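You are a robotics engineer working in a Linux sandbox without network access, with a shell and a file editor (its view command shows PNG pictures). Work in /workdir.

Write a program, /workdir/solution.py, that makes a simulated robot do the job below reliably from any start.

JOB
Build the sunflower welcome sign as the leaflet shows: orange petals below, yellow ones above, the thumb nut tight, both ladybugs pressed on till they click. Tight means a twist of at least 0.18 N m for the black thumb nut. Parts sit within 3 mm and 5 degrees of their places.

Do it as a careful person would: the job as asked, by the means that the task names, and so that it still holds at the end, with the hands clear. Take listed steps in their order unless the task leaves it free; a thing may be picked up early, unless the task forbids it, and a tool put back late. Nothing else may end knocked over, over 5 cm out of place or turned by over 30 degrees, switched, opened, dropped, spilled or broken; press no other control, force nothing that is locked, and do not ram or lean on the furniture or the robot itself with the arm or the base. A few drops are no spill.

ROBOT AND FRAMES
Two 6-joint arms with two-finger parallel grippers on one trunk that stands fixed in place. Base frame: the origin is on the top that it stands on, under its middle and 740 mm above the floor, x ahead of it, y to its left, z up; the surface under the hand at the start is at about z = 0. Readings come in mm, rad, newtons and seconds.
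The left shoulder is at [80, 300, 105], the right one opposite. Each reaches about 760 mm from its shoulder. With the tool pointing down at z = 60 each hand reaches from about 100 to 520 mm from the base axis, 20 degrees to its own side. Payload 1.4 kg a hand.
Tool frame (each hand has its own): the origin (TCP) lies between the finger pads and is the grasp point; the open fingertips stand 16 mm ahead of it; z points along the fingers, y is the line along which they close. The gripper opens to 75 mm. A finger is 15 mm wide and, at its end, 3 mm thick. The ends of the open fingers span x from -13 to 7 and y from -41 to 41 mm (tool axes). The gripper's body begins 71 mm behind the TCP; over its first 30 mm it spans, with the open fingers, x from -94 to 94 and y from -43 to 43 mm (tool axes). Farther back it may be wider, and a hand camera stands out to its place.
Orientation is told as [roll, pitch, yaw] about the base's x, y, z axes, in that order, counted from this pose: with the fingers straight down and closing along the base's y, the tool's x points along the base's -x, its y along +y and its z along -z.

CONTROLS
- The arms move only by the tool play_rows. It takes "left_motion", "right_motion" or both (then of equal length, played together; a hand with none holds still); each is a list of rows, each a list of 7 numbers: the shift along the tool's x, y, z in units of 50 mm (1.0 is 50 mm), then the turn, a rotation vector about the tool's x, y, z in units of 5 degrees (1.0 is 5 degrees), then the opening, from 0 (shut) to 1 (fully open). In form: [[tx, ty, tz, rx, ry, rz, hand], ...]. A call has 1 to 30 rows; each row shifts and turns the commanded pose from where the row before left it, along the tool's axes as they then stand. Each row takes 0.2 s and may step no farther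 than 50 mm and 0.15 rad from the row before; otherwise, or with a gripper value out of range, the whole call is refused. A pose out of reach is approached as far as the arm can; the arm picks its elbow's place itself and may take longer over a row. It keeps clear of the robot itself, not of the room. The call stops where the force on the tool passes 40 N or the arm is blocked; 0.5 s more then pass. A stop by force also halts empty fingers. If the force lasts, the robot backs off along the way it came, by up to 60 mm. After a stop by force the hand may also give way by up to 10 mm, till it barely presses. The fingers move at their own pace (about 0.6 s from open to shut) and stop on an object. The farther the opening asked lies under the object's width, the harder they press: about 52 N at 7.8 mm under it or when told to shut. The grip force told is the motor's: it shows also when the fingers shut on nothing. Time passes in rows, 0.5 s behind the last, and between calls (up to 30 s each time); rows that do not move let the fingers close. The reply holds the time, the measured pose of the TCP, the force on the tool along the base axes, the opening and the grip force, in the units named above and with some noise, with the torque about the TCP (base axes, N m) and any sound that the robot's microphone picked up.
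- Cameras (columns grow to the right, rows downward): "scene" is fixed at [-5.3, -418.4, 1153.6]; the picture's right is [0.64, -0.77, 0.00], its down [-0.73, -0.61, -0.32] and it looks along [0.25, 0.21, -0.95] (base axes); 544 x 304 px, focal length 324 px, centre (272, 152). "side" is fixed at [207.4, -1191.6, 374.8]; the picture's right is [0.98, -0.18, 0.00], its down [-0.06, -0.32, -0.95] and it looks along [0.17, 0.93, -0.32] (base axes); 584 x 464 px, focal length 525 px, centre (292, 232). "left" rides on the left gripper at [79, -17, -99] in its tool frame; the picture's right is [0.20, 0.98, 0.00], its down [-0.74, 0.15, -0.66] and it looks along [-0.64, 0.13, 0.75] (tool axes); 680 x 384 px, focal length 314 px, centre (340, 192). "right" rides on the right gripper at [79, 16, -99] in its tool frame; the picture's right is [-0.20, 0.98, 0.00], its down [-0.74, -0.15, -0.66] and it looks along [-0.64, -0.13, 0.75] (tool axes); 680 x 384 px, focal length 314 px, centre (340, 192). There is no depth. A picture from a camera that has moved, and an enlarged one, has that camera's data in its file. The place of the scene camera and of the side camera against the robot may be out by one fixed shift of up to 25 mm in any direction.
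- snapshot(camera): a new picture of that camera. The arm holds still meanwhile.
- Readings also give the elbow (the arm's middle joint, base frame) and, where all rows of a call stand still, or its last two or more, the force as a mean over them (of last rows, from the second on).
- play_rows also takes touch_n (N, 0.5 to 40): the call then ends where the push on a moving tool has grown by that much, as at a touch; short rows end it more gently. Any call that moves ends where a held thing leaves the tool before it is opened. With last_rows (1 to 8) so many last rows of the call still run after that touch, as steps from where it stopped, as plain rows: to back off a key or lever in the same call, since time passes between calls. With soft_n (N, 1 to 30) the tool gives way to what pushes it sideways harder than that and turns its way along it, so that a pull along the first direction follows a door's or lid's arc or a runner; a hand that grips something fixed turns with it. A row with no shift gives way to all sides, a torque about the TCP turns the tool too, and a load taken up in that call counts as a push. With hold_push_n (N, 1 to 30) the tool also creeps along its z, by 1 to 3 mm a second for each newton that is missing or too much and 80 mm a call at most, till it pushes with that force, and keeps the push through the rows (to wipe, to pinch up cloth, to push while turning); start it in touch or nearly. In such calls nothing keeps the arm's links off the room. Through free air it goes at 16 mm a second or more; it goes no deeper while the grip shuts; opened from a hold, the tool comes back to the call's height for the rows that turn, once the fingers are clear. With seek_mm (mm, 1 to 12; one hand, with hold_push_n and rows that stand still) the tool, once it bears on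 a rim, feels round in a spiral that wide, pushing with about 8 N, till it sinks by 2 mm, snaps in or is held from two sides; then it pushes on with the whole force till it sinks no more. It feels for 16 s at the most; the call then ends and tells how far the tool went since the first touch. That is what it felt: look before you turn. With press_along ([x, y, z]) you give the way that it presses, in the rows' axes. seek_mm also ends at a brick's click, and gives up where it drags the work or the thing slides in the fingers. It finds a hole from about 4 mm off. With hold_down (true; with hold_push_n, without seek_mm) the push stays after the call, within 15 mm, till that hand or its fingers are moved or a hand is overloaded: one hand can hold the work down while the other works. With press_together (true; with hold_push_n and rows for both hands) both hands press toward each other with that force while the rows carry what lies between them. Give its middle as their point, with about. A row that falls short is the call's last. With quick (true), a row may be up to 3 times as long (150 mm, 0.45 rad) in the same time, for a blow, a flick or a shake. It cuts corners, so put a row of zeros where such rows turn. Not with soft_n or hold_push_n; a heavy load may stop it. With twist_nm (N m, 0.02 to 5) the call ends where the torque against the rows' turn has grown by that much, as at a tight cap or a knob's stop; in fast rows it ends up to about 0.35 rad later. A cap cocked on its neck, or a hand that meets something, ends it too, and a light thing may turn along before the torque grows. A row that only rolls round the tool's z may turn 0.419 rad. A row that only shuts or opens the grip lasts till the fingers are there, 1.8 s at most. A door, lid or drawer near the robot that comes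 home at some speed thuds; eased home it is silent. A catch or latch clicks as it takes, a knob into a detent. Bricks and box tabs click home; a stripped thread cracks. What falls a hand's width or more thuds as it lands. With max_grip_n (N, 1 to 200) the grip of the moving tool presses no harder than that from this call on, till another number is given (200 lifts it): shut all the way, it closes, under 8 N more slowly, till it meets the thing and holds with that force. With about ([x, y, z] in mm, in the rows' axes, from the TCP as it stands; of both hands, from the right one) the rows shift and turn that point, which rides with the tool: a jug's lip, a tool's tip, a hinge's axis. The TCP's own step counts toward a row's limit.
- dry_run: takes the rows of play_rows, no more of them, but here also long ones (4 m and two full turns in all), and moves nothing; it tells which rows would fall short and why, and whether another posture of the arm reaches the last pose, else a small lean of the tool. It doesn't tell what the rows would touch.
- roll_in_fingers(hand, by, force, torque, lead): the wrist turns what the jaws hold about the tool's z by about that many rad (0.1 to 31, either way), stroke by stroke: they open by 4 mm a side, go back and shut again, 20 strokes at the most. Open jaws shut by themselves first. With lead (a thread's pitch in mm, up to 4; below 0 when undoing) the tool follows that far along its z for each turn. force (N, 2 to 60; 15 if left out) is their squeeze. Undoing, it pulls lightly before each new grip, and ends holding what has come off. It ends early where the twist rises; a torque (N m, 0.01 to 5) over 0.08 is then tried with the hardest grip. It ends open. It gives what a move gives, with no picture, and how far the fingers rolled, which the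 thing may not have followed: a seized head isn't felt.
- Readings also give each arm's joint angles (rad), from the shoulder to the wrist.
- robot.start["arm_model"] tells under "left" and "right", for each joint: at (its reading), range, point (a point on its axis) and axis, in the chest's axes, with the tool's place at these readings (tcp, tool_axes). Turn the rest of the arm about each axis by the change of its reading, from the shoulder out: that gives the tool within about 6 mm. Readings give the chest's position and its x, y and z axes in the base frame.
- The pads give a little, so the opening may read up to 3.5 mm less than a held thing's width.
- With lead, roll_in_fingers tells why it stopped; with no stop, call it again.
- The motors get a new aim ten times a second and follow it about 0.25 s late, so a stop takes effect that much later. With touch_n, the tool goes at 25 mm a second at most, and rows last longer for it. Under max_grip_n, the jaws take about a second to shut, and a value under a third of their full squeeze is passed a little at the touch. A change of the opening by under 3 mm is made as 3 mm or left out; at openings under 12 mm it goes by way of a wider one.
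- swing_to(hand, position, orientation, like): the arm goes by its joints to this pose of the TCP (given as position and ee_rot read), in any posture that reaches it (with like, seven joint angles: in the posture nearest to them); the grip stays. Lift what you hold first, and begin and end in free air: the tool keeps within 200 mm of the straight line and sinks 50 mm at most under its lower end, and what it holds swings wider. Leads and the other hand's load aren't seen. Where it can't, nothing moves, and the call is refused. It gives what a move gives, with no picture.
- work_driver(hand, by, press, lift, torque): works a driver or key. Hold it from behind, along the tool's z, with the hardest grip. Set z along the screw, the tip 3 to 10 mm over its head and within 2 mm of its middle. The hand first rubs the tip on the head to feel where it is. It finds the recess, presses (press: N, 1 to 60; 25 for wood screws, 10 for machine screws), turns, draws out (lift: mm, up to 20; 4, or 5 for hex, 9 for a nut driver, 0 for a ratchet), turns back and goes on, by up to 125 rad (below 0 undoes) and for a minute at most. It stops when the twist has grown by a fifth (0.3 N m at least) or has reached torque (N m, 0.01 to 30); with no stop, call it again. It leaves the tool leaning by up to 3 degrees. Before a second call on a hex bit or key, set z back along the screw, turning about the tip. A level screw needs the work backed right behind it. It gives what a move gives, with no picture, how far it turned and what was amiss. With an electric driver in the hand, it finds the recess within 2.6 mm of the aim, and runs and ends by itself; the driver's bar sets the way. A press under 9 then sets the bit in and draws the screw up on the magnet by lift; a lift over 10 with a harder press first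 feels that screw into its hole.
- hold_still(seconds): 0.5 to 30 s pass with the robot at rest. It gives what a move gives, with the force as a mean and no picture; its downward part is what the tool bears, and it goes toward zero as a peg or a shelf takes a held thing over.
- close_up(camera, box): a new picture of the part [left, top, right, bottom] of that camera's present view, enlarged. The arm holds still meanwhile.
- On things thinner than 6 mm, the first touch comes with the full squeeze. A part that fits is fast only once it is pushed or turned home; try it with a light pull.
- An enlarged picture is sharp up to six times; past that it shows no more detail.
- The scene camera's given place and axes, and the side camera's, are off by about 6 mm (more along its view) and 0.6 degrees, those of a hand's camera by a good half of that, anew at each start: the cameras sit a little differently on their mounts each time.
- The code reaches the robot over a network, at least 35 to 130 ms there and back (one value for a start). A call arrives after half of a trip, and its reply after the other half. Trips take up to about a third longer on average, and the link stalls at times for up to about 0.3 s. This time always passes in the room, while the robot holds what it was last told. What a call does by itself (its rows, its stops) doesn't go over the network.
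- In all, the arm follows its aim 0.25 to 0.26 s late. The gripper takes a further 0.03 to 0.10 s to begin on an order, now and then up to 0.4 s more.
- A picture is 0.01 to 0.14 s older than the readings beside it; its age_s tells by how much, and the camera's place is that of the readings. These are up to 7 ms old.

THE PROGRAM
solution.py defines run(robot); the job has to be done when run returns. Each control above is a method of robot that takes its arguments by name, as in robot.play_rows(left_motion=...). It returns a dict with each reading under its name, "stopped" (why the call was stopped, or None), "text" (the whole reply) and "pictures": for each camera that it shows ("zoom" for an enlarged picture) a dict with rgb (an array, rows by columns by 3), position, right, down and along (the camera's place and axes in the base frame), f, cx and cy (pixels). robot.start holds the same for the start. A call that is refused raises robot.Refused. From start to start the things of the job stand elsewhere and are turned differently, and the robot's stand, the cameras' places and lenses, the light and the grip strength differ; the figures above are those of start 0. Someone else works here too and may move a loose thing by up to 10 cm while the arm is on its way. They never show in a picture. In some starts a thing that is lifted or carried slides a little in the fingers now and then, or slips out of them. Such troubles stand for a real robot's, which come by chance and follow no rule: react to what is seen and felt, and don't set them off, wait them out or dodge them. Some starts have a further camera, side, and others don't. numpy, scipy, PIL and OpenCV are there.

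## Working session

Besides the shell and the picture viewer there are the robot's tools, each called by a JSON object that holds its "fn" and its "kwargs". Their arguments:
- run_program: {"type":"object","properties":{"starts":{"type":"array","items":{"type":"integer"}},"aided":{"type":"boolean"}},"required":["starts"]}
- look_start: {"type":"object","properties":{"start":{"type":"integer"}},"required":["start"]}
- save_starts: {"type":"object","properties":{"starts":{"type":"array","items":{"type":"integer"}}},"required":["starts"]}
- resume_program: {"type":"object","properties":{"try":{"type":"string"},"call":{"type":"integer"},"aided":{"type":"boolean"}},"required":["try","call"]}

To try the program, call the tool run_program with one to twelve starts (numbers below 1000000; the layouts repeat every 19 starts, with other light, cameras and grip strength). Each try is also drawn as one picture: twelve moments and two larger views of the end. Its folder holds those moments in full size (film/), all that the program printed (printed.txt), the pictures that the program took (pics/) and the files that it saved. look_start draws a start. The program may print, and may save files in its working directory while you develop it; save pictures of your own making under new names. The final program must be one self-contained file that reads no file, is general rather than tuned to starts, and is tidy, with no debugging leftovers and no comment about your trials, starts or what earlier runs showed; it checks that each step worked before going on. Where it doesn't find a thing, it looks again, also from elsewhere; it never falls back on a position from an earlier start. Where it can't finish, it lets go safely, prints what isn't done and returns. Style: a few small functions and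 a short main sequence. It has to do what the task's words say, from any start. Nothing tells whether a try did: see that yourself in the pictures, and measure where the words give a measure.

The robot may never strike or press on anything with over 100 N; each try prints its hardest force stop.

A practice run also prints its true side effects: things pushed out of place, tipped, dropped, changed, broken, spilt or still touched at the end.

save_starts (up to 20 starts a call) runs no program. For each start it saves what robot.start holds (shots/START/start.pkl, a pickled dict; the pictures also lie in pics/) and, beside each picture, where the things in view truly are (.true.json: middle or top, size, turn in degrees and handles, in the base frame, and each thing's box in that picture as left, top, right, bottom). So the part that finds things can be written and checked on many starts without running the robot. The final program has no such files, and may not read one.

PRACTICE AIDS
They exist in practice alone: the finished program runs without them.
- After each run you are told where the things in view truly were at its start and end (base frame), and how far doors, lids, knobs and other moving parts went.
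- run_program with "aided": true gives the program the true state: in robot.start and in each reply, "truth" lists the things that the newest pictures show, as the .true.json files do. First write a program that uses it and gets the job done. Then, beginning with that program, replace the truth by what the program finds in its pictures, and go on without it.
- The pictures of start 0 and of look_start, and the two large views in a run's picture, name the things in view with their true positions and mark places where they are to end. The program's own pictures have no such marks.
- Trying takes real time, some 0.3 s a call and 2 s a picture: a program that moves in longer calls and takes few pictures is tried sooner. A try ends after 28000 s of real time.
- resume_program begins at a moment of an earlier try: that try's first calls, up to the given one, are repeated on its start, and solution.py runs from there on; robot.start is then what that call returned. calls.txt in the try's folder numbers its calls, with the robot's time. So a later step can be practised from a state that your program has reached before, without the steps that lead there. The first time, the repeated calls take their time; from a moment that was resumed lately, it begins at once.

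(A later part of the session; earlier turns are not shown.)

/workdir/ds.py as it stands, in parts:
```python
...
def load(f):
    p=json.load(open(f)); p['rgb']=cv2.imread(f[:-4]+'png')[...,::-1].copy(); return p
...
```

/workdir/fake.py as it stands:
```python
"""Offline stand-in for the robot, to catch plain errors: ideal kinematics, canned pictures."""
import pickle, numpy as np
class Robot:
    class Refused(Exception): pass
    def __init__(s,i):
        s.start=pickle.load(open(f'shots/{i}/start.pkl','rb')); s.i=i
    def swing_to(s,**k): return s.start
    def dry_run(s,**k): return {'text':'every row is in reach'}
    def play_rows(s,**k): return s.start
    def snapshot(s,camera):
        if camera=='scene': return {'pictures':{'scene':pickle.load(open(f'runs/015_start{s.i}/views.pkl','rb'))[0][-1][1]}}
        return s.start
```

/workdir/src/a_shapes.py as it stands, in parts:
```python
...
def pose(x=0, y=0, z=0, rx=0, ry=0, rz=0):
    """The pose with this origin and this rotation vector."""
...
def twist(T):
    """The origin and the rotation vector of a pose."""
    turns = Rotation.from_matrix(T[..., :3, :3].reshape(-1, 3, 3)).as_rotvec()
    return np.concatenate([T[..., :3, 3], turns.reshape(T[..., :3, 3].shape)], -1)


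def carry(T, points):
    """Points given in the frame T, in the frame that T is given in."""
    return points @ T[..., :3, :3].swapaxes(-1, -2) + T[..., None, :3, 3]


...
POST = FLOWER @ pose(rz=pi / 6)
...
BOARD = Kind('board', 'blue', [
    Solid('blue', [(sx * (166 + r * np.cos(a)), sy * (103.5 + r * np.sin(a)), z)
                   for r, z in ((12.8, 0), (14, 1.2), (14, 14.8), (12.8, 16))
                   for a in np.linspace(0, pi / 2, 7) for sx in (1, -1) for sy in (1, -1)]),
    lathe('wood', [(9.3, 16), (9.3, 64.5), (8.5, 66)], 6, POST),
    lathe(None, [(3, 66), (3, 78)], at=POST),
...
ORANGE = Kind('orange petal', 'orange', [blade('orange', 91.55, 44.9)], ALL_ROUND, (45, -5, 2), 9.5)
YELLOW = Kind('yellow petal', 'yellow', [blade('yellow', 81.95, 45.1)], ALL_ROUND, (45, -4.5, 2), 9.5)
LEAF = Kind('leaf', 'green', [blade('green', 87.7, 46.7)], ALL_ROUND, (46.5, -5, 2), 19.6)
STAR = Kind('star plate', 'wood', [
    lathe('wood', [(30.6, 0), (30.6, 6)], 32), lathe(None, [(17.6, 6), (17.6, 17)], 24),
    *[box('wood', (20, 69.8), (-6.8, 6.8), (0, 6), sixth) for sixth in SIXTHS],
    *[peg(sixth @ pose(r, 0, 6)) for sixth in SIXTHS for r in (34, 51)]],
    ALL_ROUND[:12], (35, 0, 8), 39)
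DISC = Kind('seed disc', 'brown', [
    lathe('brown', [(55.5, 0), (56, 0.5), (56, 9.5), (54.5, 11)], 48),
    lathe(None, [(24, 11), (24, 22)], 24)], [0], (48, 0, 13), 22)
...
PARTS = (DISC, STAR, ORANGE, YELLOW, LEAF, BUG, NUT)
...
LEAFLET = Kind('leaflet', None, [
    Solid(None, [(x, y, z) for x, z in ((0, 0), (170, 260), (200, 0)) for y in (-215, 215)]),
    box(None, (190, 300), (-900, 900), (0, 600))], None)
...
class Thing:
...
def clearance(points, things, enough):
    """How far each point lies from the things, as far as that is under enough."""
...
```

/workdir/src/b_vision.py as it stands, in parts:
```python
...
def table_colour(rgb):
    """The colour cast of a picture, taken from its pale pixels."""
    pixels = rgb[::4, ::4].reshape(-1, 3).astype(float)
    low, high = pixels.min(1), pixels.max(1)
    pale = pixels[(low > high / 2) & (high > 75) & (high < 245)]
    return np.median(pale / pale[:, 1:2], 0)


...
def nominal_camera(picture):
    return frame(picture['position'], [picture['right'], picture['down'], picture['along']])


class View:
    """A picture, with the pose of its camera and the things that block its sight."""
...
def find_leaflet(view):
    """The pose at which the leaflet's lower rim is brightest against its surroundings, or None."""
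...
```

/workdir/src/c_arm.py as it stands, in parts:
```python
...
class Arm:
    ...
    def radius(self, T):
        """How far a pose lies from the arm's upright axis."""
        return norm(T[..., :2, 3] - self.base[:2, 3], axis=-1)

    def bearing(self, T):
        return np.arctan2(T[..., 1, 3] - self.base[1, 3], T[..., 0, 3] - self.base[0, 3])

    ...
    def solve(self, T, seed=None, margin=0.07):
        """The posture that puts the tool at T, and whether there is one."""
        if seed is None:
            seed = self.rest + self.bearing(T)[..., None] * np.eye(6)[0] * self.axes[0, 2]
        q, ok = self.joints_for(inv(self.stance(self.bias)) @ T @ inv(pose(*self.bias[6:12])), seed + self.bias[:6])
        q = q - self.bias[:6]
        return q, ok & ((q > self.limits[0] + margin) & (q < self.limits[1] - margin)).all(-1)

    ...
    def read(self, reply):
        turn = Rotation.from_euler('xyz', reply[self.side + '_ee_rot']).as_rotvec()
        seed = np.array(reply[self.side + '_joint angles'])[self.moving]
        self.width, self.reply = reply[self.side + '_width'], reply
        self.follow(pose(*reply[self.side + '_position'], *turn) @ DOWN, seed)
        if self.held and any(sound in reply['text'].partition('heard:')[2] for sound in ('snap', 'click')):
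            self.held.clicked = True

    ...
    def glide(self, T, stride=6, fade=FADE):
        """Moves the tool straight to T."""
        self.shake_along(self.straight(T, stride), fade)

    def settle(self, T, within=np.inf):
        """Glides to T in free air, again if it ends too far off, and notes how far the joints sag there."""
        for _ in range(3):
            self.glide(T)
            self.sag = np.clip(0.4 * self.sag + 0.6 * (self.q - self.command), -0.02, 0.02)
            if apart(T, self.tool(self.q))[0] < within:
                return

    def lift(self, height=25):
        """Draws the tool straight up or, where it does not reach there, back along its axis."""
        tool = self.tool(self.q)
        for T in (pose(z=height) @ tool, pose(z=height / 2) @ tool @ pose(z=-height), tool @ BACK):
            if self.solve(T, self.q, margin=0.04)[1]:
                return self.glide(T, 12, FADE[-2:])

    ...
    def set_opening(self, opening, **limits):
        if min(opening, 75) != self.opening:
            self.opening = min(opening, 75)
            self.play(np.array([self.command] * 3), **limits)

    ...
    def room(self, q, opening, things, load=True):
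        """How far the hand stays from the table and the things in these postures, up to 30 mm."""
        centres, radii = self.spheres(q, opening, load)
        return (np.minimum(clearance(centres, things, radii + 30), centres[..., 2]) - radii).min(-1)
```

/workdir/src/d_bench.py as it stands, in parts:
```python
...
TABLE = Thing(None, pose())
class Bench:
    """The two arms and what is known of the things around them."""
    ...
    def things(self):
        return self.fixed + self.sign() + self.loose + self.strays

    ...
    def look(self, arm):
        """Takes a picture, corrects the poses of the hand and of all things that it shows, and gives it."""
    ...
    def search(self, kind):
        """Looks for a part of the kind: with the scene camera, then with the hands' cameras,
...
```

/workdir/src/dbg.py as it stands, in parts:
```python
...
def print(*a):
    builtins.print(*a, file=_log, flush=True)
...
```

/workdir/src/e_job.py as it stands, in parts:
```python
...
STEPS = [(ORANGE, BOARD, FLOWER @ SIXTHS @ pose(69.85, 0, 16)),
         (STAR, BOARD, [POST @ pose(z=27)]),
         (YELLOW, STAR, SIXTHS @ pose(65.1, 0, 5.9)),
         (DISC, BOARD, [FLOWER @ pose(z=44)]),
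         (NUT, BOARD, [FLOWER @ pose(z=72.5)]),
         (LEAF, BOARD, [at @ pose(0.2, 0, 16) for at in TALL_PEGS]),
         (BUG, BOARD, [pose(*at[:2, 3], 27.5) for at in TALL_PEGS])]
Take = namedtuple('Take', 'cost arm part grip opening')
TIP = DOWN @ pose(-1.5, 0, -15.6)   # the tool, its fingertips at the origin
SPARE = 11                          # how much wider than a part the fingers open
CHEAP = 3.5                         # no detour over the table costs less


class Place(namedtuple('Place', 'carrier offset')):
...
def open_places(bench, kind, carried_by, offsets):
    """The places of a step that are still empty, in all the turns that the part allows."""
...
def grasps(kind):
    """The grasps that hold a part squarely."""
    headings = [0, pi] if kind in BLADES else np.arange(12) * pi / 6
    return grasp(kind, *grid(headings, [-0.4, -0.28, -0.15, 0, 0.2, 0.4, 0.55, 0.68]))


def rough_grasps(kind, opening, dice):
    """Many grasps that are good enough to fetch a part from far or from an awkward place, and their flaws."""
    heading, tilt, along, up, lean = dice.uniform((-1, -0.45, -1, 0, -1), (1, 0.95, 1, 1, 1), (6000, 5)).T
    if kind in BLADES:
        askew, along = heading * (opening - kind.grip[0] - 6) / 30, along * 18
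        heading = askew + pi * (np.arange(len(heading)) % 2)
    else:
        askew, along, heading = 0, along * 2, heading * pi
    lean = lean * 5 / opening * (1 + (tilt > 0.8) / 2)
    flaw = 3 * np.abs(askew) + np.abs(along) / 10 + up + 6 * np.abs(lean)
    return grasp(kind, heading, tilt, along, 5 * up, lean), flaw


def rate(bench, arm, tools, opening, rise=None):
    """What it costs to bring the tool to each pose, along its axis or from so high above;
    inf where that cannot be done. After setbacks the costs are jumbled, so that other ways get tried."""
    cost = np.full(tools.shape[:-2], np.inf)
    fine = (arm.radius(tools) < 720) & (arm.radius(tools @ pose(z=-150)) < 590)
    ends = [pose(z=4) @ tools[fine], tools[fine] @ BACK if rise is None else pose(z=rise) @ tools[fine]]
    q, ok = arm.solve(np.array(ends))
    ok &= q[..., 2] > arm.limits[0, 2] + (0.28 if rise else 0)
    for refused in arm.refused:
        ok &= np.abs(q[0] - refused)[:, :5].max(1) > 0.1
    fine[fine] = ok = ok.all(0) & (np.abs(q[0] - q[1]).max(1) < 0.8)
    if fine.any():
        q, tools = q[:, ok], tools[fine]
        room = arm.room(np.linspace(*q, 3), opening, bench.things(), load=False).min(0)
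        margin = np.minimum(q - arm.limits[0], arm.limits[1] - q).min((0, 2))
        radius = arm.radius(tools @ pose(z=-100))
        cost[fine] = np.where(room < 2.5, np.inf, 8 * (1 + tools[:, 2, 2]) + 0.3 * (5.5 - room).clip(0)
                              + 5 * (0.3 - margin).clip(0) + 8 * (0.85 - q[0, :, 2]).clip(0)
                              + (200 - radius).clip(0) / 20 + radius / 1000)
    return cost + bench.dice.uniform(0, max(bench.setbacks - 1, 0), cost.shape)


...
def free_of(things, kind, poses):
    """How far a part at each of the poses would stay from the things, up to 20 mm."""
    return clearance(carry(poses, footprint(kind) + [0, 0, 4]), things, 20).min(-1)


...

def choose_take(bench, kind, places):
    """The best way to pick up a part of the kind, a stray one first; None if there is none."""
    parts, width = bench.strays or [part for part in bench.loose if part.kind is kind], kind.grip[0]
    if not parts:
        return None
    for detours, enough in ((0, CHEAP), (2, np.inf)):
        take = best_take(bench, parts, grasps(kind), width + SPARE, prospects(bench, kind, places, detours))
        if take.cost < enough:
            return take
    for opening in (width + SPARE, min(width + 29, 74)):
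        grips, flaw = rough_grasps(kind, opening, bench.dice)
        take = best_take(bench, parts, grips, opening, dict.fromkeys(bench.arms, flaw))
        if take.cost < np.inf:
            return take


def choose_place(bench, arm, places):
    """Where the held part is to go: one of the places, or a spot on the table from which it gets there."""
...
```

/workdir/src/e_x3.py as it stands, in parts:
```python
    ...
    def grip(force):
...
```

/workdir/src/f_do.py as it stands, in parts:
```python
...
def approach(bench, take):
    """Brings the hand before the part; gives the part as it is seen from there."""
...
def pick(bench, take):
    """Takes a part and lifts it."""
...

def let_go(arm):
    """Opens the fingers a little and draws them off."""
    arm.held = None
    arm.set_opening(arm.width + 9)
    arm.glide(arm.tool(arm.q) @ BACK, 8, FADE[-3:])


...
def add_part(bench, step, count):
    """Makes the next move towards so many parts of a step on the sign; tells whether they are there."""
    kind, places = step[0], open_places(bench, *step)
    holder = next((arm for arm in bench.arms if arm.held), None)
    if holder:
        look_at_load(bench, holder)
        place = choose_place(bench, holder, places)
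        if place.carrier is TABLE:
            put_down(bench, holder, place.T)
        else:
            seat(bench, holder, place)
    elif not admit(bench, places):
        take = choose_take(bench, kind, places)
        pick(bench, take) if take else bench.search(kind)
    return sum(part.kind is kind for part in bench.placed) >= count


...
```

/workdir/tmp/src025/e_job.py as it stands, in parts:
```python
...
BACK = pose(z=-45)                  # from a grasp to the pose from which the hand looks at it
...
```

```bash
cd /workdir; cat > t9.py <<'E'
import sys,time
for f in ('a_shapes','b_vision','c_arm','d_bench','e_job'): exec(open(f'src/{f}.py').read())
import fake,json,pickle
np.set_printoptions(precision=1,suppress=True,linewidth=200)
K={'blue sign board':BOARD,'orange petal':ORANGE,'yellow petal':YELLOW,'star plate':STAR,'brown seed disc':DISC,'green wooden leaf':LEAF}
EX=pickle.load(open('tmp/extra.pkl','rb'))
def world(i):
    r=fake.Robot(i); b=Bench(r)
    for t in json.load(open(f'shots/{i}/pics/000_scene.true.json'))['things']:
        k=K[t['name']]; th=Thing(k,pose(*t['centre'][:2],rz=np.radians(t['yaw']-90*(k is STAR))))
        if k is BOARD: b.board=th
        else: b.loose.append(th)
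    for n,T in EX[i]: b.loose.append(Thing(next(k for k in PARTS if k.name==n),T))
    p=r.start['pictures']['scene']; v=View(p,nominal_camera(p),table_colour(p['rgb'])); L=find_leaflet(v)
    if L is not None: b.fixed.append(Thing(LEAFLET,L))
    b.extent=np.vstack([b.extent]+[t.T[:2,3] for t in b.things()])
    return b
if __name__=='__main__':
  for i in map(int,sys.argv[1:]):
    b=world(i); out=[]; t0=time.time()
    for kind,by,offs in STEPS:
        if by is STAR and not any(t.kind is STAR for t in b.placed): b.placed.append(Thing(STAR,b.board.T@POST@pose(z=27)))
        for n in range(25):
            pl=open_places(b,kind,by,offs)
            if not pl or not any(t.kind is kind for t in b.loose): break
            w=choose_take(b,kind,pl)
            if not w:
                out.append(f'!!{kind.name[:2]}'+str([(twist(t.T)[[0,1,5]]*[1,1,57.3]).round().astype(int).tolist() for t in b.loose if t.kind is kind])); 
                b.loose=[t for t in b.loose if t.kind is not kind]; break
            rough=not any(np.allclose(w.grip,g) for g in grasps(kind))
            a=w.arm; a.held,a.grip,a.width=w.part,inv(w.grip),kind.grip[0]-1.5; w.part.support=1; b.loose.remove(w.part); r=a.radius(w.part.T)
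            try: p=choose_place(b,a,pl)
            except Setback: out.append('!!noplace'); a.held=None; continue
            a.held=None; w.part.T=p.T
            out.append(f"{'>' if p.carrier is TABLE else kind.name[:2]}{a.side[0].upper()}{w.cost:.0f}"+(f'[r{r:.0f} t{np.arccos(-w.grip[2,2]):.2f} o{w.opening:.0f}]' if rough else ''))
            (b.loose if p.carrier is TABLE else b.placed).append(w.part)
    print(i,f'{time.time()-t0:.0f}s',' '.join(out),flush=True)
E
export OMP_NUM_THREADS=1; timeout 560 python t9.py 10 16 0 18 8 4 > tmp/t9a.txt 2>&1 & timeout 560 python t9.py 1 2 3 5 6 7 > tmp/t9b.txt 2>&1; wait; cat tmp/t9a.txt tmp/t9b.txt
```

```text
10 64s orR1 orR1 orR1 orR2 orR3 >L5 orR1 stR3 yeR1 yeR1 >L3 yeR1 >L4 yeR1 >L4 yeR1 >L9 yeR1 seR1 thR1 >R6 leR1 !!le[[574, -743, -129]] laR1 !!la[[686, -549, 0]]
16 92s orR1 orR1 orR1 orR2 orR3 >L5[r613 t0.78 o56] orR1 stR1 yeR1 yeR1 >L3 yeR1 >L4 yeR1 >L5 yeR1 >L6 yeR1 seR1 thR2 leR1 >R8 leR1 laR1 laR9[r687 t0.89 o34]
0 98s orR1 orR1 orR1 >L5 orR2 >L7 orR4 >R11 orR6 stR1 yeR1 >L3 yeR1 >L4 yeR1 >L4 yeR1 >L9 yeR4 >L11 yeR5 seR1 thR1 leR3 !!le[[621, -651, 75]] laR1 laR3
18 102s orR1 orR1 orR2 orR2 orR3 >L4 orR1 stR2 yeR2 yeR2 yeR3 >L4 yeR1 >L6 yeR1 >L12[r666 t0.82 o74] yeR2 seR1 thR8 >R4 leR1 >R6[r549 t0.82 o58] leR1 laR4
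8 70s orR1 orR1 >L4 orR1 >L4 orR1 >L6 orR1 >R8 orR1 stR1 yeR1 yeR1 yeR2 yeR3 >L4 yeR1 !!ye[[715, 13, 58]] seR1 thR2 >R5 leR1 !!le[[407, -845, -155]] laR1 laR9
4 78s orR1 orR1 orR1 orR1 orR1 >L4 orR1 stR3 yeR1 yeR2 >L3 yeR1 >L4 yeR1 >L6 yeR1 >L6 yeR1 seR1 thR1 leR2 >R4[r594 t0.81 o58] leR1 laR1 laR3[r633 t0.79 o34]
1 100s orR1 orR1 orR1 orR1 orL5 >R7 orR4 >R4[r657 t0.84 o46] stR1 yeR1 >L3 yeR1 >L4 yeR1 >R5 yeR1 >L7 yeR2 >R9 yeR3 seR1 leR1 leR5 laR1
2 101s orR1 orR1 orR1 orR1 orR2 >R9[r618 t0.83 o56] orR1 stR1 yeR1 yeR2 yeR2 >L4 yeR1 >L4 yeR1 >L2[r498 t0.24 o56] yeR1 seR1 thR1 leR1 >R4[r640 t0.85 o58] leR1 laR5
3 76s orR1 orL2 orR2 orL3 orL3 >L3[r556 t0.34 o56] orL1 stR1 yeR1 yeL2 yeL2 yeL2 >L4 yeR1 >L7 yeR2 seR1 thR4[r622 t0.75 o43] leR2
5 65s orR1 orR1 orR3 orR4 >L4 orR1 >L3[r607 t0.71 o56] orR1 stR1 yeR2 yeR2 >L4 yeR1 >L4 yeR1 >L4 yeR1 >R7 yeR1 seR1 thR2 >R5[r608 t0.79 o58] leR1 >R7[r632 t0.86 o58] leR1 laR1 laR3
6 93s orR1 orR1 orR1 orR3 >L4 orR1 orR5 stR1 yeR1 yeL2 yeL3 >L3 yeR1 >L4 yeR1 >L7 yeR1 seR1 leR1 >R12 leR4 laR1 laR8
7 38s orR1 orR2 orR2 orL2 orR3 orR4 stR1 yeR3 yeL3 >L4 yeR1 >L4 yeR1 yeL4 >L3[r645 t0.78 o56] yeR1 seR1 thR3 leR1 leR3
```

```bash
cd /workdir; tail -qn1 runs/025_start*/log.txt; python - <<'E'
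p='src/e_job.py'; s=open(p).read()
s=s.replace('''CHEAP = 3.5                         # no detour over the table costs less
''','''CHEAP = 3.5                         # no detour over the table costs less
TUG = 90                            # how far a part out of reach is drawn nearer at a time
''')
s=s.replace("Take = namedtuple('Take', 'cost arm part grip opening')","Take = namedtuple('Take', 'cost arm part grip opening')     # with opening 0 it is a tug")
s=s.replace("(1, 0.95, 1, 1, 1), (6000, 5)","(1, 0.8, 1, 1, 1), (4000, 5)").replace("lean = lean * 5 / opening * (1 + (tilt > 0.8) / 2)","lean = lean * 5 / opening")
s=s.replace('''def choose_take(''','''def towards(arm, part, length):
    """The motion that brings a part so much nearer to the arm."""
    return pose(*np.multiply.outer(arm.base[:2, 3] - part.T[:2, 3], length) / arm.radius(part.T))


def best_tug(bench, arm, part):
    """The best way to hook the shut fingers behind a part, so as to draw it nearer to the arm."""
    low, high = (-30, -40, -0.5, 0, -1.9), (60, 40, 0.5, 1.05, 1.9)
    out, side, heading, tilt, roll = bench.dice.uniform(low, high, (6000, 5)).T
    tips = pose(*part.T[:2, 3], rz=arm.bearing(part.T)) @ pose(out, side, 3, rz=heading)
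    tools = tips @ pose(ry=-tilt) @ pose(rz=roll) @ TIP
    track = carry(towards(arm, part, np.linspace(8, 45, 6)), tips[:, :3, 3] + [0, 0, 2.5])
    bites = clearance(track, [part], 1).min(0) < -4.5
    tools, others = tools[bites], [thing for thing in bench.things() if thing is not part]
    costs = rate(bench, arm, tools, 0) + np.abs(side[bites]) / 6
    pulls = towards(arm, part, np.linspace(0.2, 1, 6) * TUG)
    costs += (6 - free_of(others, part.kind, pulls @ part.T).min()).clip(0)
    for k in np.argsort(costs)[:20]:
        q, ok = arm.solve(pose(z=4) @ pulls @ tools[k])
        if ok.all() and arm.room(q, 0, others).min() > 0:
            return Take(costs[k], arm, part, inv(part.T) @ tools[k], 0)
    return Take(np.inf, arm, part, None, 0)


def choose_take(''')
s=s.replace('''        if take.cost < np.inf:
            return take


def choose_place''','''        if take.cost < np.inf and (bench.strays or bench.setbacks % 3 < 2):
            return take
    take = min((best_tug(bench, arm, part) for arm in bench.arms for part in parts), key=lambda take: take.cost)
    return take if take.cost < np.inf else None


def choose_place''')
s=s.replace("fine = (arm.radius(tools) < 720) & (arm.radius(tools @ pose(z=-150)) < 590)","fine = arm.radius(tools @ pose(z=-186)) < 610")
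open(p,'w').write(s)
p='src/f_do.py'; s=open(p).read()
s=s.replace('''def let_go(arm):''','''def tug(bench, take):
    """Draws a part over the table towards the arm, with the shut fingers behind it."""
    arm, part = take.arm, approach(bench, take)
    tool, pull = part.T @ take.grip, towards(arm, part, TUG)
    arm.settle(tool, within=3)
    arm.glide(pull @ tool)
    part.T, bench.strays = pull @ part.T, []
    arm.lift(15)
    arm.set_opening(75)
    arm.settle(arm.tool(arm.q) @ BACK)
    bench.look(arm)


def let_go(arm):''')
s=s.replace('''        pick(bench, take) if take else bench.search(kind)
''','''        if take:
            (pick if take.opening else tug)(bench, take)
        else:
            bench.search(kind)
''')
open(p,'w').write(s)
p='t9.py'; s=open(p).read()
s=s.replace("            rough=not","""            if not w.opening:
                T=w.part.T@w.grip@inv(TIP); out.append(f'~{w.arm.side[0].upper()}{w.cost:.0f}[r{w.arm.radius(w.part.T):.0f} tip{w.arm.radius(T):.0f} t{np.arccos(-w.grip[2,2]):.2f} J{w.arm.solve(w.part.T@w.grip)[0][[2,5]]}]'); w.part.T=towards(w.arm,w.part,65)@w.part.T; continue
            rough=not""")
s=s.replace("    b=world(i); out=[]; t0=time.time()","""    b=world(i); out=[]; t0=time.time()
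    import os
    if os.environ.get('FAR'): FAR=1; far=[t for t in b.loose if min(a.radius(t.T) for a in b.arms)>490]
    else: far=b.loose[:]""")
s=s.replace("            w=choose_take(b,kind,pl)\n","            hide=[t for t in b.loose if t.kind is kind and t not in far]; b.loose=[t for t in b.loose if t not in hide]\n            if not any(t.kind is kind for t in b.loose): break\n            w=choose_take(b,kind,pl)\n")
s=s.replace("            a=w.arm; a.held","""            if os.environ.get('FAR'):
                b.loose.remove(w.part); out.append(f"{kind.name[:2]}{w.arm.side[0].upper()}{w.cost:.0f}"+(f'[r{w.arm.radius(w.part.T):.0f} t{np.arccos(-w.grip[2,2]):.2f} o{w.opening:.0f}]' if rough else '')); continue
            a=w.arm; a.held""")
open(p,'w').write(s)
E
export OMP_NUM_THREADS=1 FAR=1; timeout 560 python t9.py 10 16 0 18 8 4 9 11 12 13 > tmp/t9a.txt 2>&1 & timeout 560 python t9.py 1 2 3 5 6 7 14 15 17 > tmp/t9b.txt 2>&1; wait; cat tmp/t9a.txt tmp/t9b.txt
```

```text
105.036911929
132.283408568
364.878551016
139.617188817
118.619989679
157.961535555
10 30s orR3 stR3 yeL9 leR6 ~R10[r679 tip721 t0.92 J[0.9 1.9]] ~R3[r614 tip660 t0.69 J[0.9 1.6]] leR4[r549 t0.33 o74] !!la[[686, -549, 0]]
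16 23s orL5[r613 t0.78 o56] yeL5 yeL6 leR7 !!la[[601, -724, 0]]
0 11s orR6 yeL7 ~R5[r662 tip704 t0.93 J[1.  1.6]] leR5[r597 t0.75 o74] laR3
18 40s orR3 yeL6 ~L5[r666 tip706 t0.85 J[0.9 1.8]] yeL5[r601 t0.78 o74] thR8 leR6[r549 t0.38 o58] laR4
8 26s yeR2 !!ye[[715, 13, 58]] thR2 leR5 ~R5[r646 tip689 t0.90 J[ 0.9 -1.2]] leR5[r581 t0.79 o74] laR9
4 21s stR3 yeL5 yeL6 leR4[r594 t0.79 o58] laR4[r633 t0.78 o34]
9 2s orR2 orL5 yeL3
11 32s orL6[r597 t0.78 o74] yeL5 seR5 laR4
12 3s yeL3 laR3
13 9s orL4[r596 t0.78 o56] yeR2 leR7[r600 t0.78 o74] laR2
1 17s stR6[r657 t0.79 o46] yeL6 yeL6 leR5
2 22s orR8[r618 t0.78 o56] yeL2[r498 t0.16 o56] leR5[r640 t0.78 o58] laR5
3 30s orR2 orL3[r556 t0.43 o56] thR5[r622 t0.74 o43] thR9
5 11s orR3 orL3[r607 t0.75 o56] thR2 leR6[r608 t0.80 o58] leR9[r632 t0.77 o58] laR3
6 22s orR3 orR5 yeL6 leR9 laR4
7 3s yeL4[r645 t0.78 o56] thR3 leR3
14 12s thR6 leR6
15 18s leR5[r628 t0.74 o74] laR5
17 8s yeL4[r607 t0.78 o56] leR6 laR2
```

```bash
cd /workdir; ls; wc -l src/*.py; cat mk.sh; cat src/a_shapes.py
```

```text
an1.py
an2.py
base0.py
base1.py
base2.py
bundle.py
dev.py
ds.py
fake.py
fitboard.py
fitfinger.py
fitparts.py
fitparts2.py
kin.py
ld.py
lg.sh
mk.sh
mont.py
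pic.py
pics
rp.py
runs
shots
show.py
sits.py
solution.py
src
start0
t1.py
t10.py
t11.py
t12.py
t13.py
t14.py
t15.py
t16.py
t17.py
t18.py
t19.py
t2.py
t20.py
t21.py
t22.py
t23.py
t24.py
t25.py
t26.py
t27.py
t28.py
t3.py
t4.py
t5.py
t6.py
t7.py
t8.py
t9.py
tmp
  238 src/a_shapes.py
  336 src/b_vision.py
  257 src/c_arm.py
  246 src/d_bench.py
  127 src/dbg.py
  200 src/e_job.py
   19 src/e_test.py
   41 src/e_x1.py
   22 src/e_x2.py
   96 src/e_x3.py
  229 src/f_do.py
 1811 total
#!/bin/bash
cd /workdir
for f in a_shapes b_vision c_arm d_bench e_job f_do; do cat src/$f.py; echo; echo; done > solution.py
cat "$@" >> solution.py
python -c "import ast;ast.parse(open('solution.py').read())"
"""Builds the sunflower welcome sign.

Lengths are in mm, angles in rad; a pose is a 4x4 matrix, in the base frame unless said otherwise.
The things are found by colour and then measured by laying their outlines on the edges in a hand
camera's picture. A held part and its place are measured in the same picture, so the errors of the
arm's readings drop out.
"""
from collections import namedtuple
from contextlib import suppress
from functools import partial

import cv2
import numpy as np
from numpy import pi
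from numpy.linalg import inv, norm
from scipy.linalg import block_diag
from scipy.ndimage import gaussian_filter, gaussian_filter1d, map_coordinates
from scipy.spatial import ConvexHull
from scipy.spatial.transform import Rotation


class Setback(Exception):
    """A step went wrong and has to be tried afresh."""


# ---------------------------------------------------------------- poses (single or stacked)

def pose(x=0, y=0, z=0, rx=0, ry=0, rz=0):
    """The pose with this origin and this rotation vector."""
    v = np.stack(np.broadcast_arrays(x, y, z, rx, ry, rz), -1).astype(float)
    T = np.zeros(v.shape[:-1] + (4, 4))
    turns = Rotation.from_rotvec(v[..., 3:].reshape(-1, 3))
    T[..., :3, :3] = turns.as_matrix().reshape(T[..., :3, :3].shape)
    T[..., :3, 3], T[..., 3, 3] = v[..., :3], 1
    return T


def frame(origin, axes):
    """The pose with this origin and these x, y and z axes."""
    return pose(*origin, *Rotation.from_matrix(np.transpose(axes)).as_rotvec())


def twist(T):
    """The origin and the rotation vector of a pose."""
    turns = Rotation.from_matrix(T[..., :3, :3].reshape(-1, 3, 3)).as_rotvec()
    return np.concatenate([T[..., :3, 3], turns.reshape(T[..., :3, 3].shape)], -1)


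def carry(T, points):
    """Points given in the frame T, in the frame that T is given in."""
    return points @ T[..., :3, :3].swapaxes(-1, -2) + T[..., None, :3, 3]


def apart(A, B):
    """The distance and the angle between two poses."""
    step = twist(inv(A) @ B)
    return norm(step[..., :3], axis=-1), norm(step[..., 3:], axis=-1)


def grid(*axes):
    """All combinations of the values, one flat array for each list of values."""
    return [values.ravel() for values in np.meshgrid(*axes, indexing='ij')]


# ---------------------------------------------------------------- shapes

class Solid:
    """A convex piece of a thing. Its edges are kept as samples of four vectors each:
    the point, the step to the next sample and the normals of the two faces."""

    def __init__(self, colour, corners):
        self.colour, self.corners = colour, np.array(corners, float)
        hull = ConvexHull(self.corners)
        self.planes = np.unique(hull.equations.round(4), axis=0)
        self.centre = self.corners.mean(0)
        self.radius = norm(self.corners - self.centre, axis=1).max()
        face, side = grid(np.arange(hull.nsimplex), range(3))
        faces = hull.equations[[face, hull.neighbors[face, side]], :3]
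        a, b = (self.corners[hull.simplices[face, (side + k) % 3]] for k in (1, 2))
        length = norm(b - a, axis=1)
        crease = (face < hull.neighbors[face, side]) & (norm(faces[0] - faces[1], axis=1) > 1e-3)
        count = np.ceil(length / 2).astype(int) * crease * bool(colour)
        edge = np.repeat(np.arange(len(face)), count)
        along = (np.arange(len(edge)) - (count.cumsum() - count)[edge] + 0.5) / count[edge]
        step = (b - a)[edge] / count[edge, None]
        self.edges = np.stack([a[edge] + (b - a)[edge] * along[:, None], step, *faces[:, edge]], 1)


def box(colour, x, y, z, at=pose()):
    return Solid(colour, carry(at, np.column_stack(grid(x, y, z))))


def lathe(colour, profile, sides=12, at=pose()):
    """A turned piece; the profile lists (radius, height)."""
    angles = np.arange(sides) * 2 * pi / sides
    corners = [(r * np.cos(a), r * np.sin(a), z) for r, z in profile for a in angles]
    return Solid(colour, carry(at, np.array(corners)))


def blade(colour, length, width):
    """A petal or a leaf, its tip towards +x."""
    stations = np.array([0, .06, .12, .2, .3, .4, .5, .6, .7, .8, .9, 1]) - 0.5
    shares = np.array([.324, .497, .641, .799, .936, 1, .989, .904, .753, .551, .311, .053])
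    return Solid(colour, [(s * (length - 2 * bevel), sign * (w - bevel), z)
                          for bevel, z in ((0.9, 0), (0, 0.9), (0, 10.7), (0.3, 11))
                          for s, w in zip(stations, shares * width / 2) for sign in (1, -1)])


def peg(at):
    return lathe('wood', [(3, 0), (3, 8.2), (2.3, 9.5)], at=at)


def fingers(width):
    """Both fingers in the tool's frame; a section is (z, far x, inner y, outer y)."""
    sections = [(15.6, -4, -0.2, 2.8), (-10.7, -28.2, 0.7, 7.4), (-35, -50.6, 2.4, 17.6)]
    return [Solid('black', [(x, sign * (width / 2 + y), z) for z, far, inner, outer in pair
                            for x, y in ((7, inner), (7, outer), (far, inner), (far, inner + 2))])
            for sign in (1, -1) for pair in (sections[:2], sections[1:])]


def gripper_body(width):
    """What lies behind the fingers, in the tool's frame."""
    roots = [box(None, (-98, 8), (sign * width / 2, sign * (width / 2 + 33)), (-70, -33))
             for sign in (1, -1)]
    return roots + [box(None, (-94, 12), (-45, 45), (-85, -60))]


SIXTHS = pose(rz=np.arange(6) * pi / 3)
FLOWER = pose(x=-56)
POST = FLOWER @ pose(rz=pi / 6)
TALL_PEGS = [pose(109.86, sign * 69.73, rz=sign * pi / 10) for sign in (1, -1)]

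# turns: the headings in which a kind looks different. grip: its width between the fingers, and
# x and z of the fingertips on it. entry: how far it goes down over its pegs.
Kind = namedtuple('Kind', 'name colour solids turns grip entry', defaults=(None, None, None))
ALL_ROUND = np.arange(72) * pi / 36

BOARD = Kind('board', 'blue', [
    Solid('blue', [(sx * (166 + r * np.cos(a)), sy * (103.5 + r * np.sin(a)), z)
                   for r, z in ((12.8, 0), (14, 1.2), (14, 14.8), (12.8, 16))
                   for a in np.linspace(0, pi / 2, 7) for sx in (1, -1) for sy in (1, -1)]),
    lathe('wood', [(9.3, 16), (9.3, 64.5), (8.5, 66)], 6, POST),
    lathe(None, [(3, 66), (3, 78)], at=POST),
    *[peg(FLOWER @ sixth @ pose(r, 0, 16)) for sixth in SIXTHS for r in (34, 51)],
    *[piece for at in TALL_PEGS for piece in (
        peg(at @ pose(-28, 0, 16)), lathe('wood', [(4.55, 16), (4.55, 27)], at=at),
        lathe('wood', [(3.1, 27), (3.1, 34), (2.1, 35.6)], at=at))]], ALL_ROUND[:36])
ORANGE = Kind('orange petal', 'orange', [blade('orange', 91.55, 44.9)], ALL_ROUND, (45, -5, 2), 9.5)
YELLOW = Kind('yellow petal', 'yellow', [blade('yellow', 81.95, 45.1)], ALL_ROUND, (45, -4.5, 2), 9.5)
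LEAF = Kind('leaf', 'green', [blade('green', 87.7, 46.7)], ALL_ROUND, (46.5, -5, 2), 19.6)
STAR = Kind('star plate', 'wood', [
    lathe('wood', [(30.6, 0), (30.6, 6)], 32), lathe(None, [(17.6, 6), (17.6, 17)], 24),
    *[box('wood', (20, 69.8), (-6.8, 6.8), (0, 6), sixth) for sixth in SIXTHS],
    *[peg(sixth @ pose(r, 0, 6)) for sixth in SIXTHS for r in (34, 51)]],
    ALL_ROUND[:12], (35, 0, 8), 39)
DISC = Kind('seed disc', 'brown', [
    lathe('brown', [(55.5, 0), (56, 0.5), (56, 9.5), (54.5, 11)], 48),
    lathe(None, [(24, 11), (24, 22)], 24)], [0], (48, 0, 13), 22)
NUT = Kind('thumb nut', 'jet', [
    lathe('jet', [(14.6, 0), (16, 1.4), (16, 12.6), (14.6, 14)], 24)], [0], (32, 0, 3), 5.5)
BUG = Kind('ladybug', 'red', [lathe('red', [(10.8, 0)] + [(11.55, 0.8)] + [
    (11.55 * np.cos(a), 9.2 + 8.9 * np.sin(a)) for a in np.linspace(0, 1.45, 6)], 24)],
    [0], (23, 0, 2), 8.1)
BLADES = (ORANGE, YELLOW, LEAF)
PARTS = (DISC, STAR, ORANGE, YELLOW, LEAF, BUG, NUT)
# The leaflet's frame lies under the middle of its lower edge, x pointing to its back.
SHEET = pose(ry=0.58)
LEAFLET = Kind('leaflet', None, [
    Solid(None, [(x, y, z) for x, z in ((0, 0), (170, 260), (200, 0)) for y in (-215, 215)]),
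    box(None, (190, 300), (-900, 900), (0, 600))], None)
TRUNK = Kind('trunk', None, [
    lathe(None, [(50, 0), (45, 130)]), lathe(None, [(25, 100), (25, 500)], at=pose(ry=-0.3)),
    *[piece for y in (300, -300) for piece in (
        box(None, (22, 98), (y - 102, y + 102), (0, 6)), lathe(None, [(50, 0), (50, 110)], at=pose(60, y)))]],
    None)
CLUTTER = Kind('whatever may lie on the table', None, [box(None, (-100, 900), (-1000, 700), (0, 22))], None)


class Thing:
    def __init__(self, kind, T):
        self.kind, self.T = kind, T
        self.support = 0    # the share of its outline that was found in the last picture
        self.edges = 0      # the length of that outline in pixels
        self.riders = []    # the parts that sit on it
        self.clicked = False


def symmetries(kind):
    """The turns that leave the look of a kind unchanged."""
    return pose(rz=ALL_ROUND[::len(kind.turns)])


def footprint(kind):
    """Points all over the underside of a part."""
    corners = np.vstack([solid.corners for solid in kind.solids]) * [1, 1, 0]
    points = np.vstack([corners * share for share in (1, 0.75, 0.5, 0.25, 0)])
    return points[np.unique(points // 9, axis=0, return_index=True)[1]]


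def nearby(things, distance, colour=None):
    """The faces of each solid of the things, with the rays or points that come close to it.
    distance(centre) tells how far each ray or point lies from that centre."""
    for thing in things:
        for solid in thing.kind.solids:
            if colour in (None, solid.colour):
                close = np.flatnonzero(distance(carry(thing.T, solid.centre[None])[0]) < solid.radius)
                if len(close):
                    yield solid.planes @ inv(thing.T), close


def hidden(points, eye, things, colour=None):
    """Whether each point is hidden from the eye by the things, or by their pieces of one colour."""
    rays = (eye - points) / norm(eye - points, axis=1)[:, None]
    result = np.zeros(len(points), bool)

    def distance(centre):
        return np.sqrt(np.abs((eye - centre) @ (eye - centre) - (rays @ (eye - centre)) ** 2))

    for planes, close in nearby(things, distance, colour):
        height = points[close] @ planes[:, :3].T + planes[:, 3] + 0.25
        climb = (eye - points[close]) @ planes[:, :3].T + 1e-9
        enter = np.where(climb < 0, -height / climb, 0).max(1)
        result[close] |= enter < np.where(climb > 0, -height / climb, 1).min(1)
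    return result


def clearance(points, things, enough):
    """How far each point lies from the things, as far as that is under enough."""
    flat, enough = points.reshape(-1, 3), np.broadcast_to(enough, points.shape[:-1]).ravel()
    result, square = enough.astype(float), (flat ** 2).sum(1)

    def distance(centre):
        return np.sqrt(np.abs(square - flat @ (2 * centre) + centre @ centre)) - enough

    for planes, close in nearby(things, distance):
        gap = (flat[close] @ planes[:, :3].T + planes[:, 3]).max(1)
        result[close] = np.minimum(result[close], gap)
    return result.reshape(points.shape[:-1])
```

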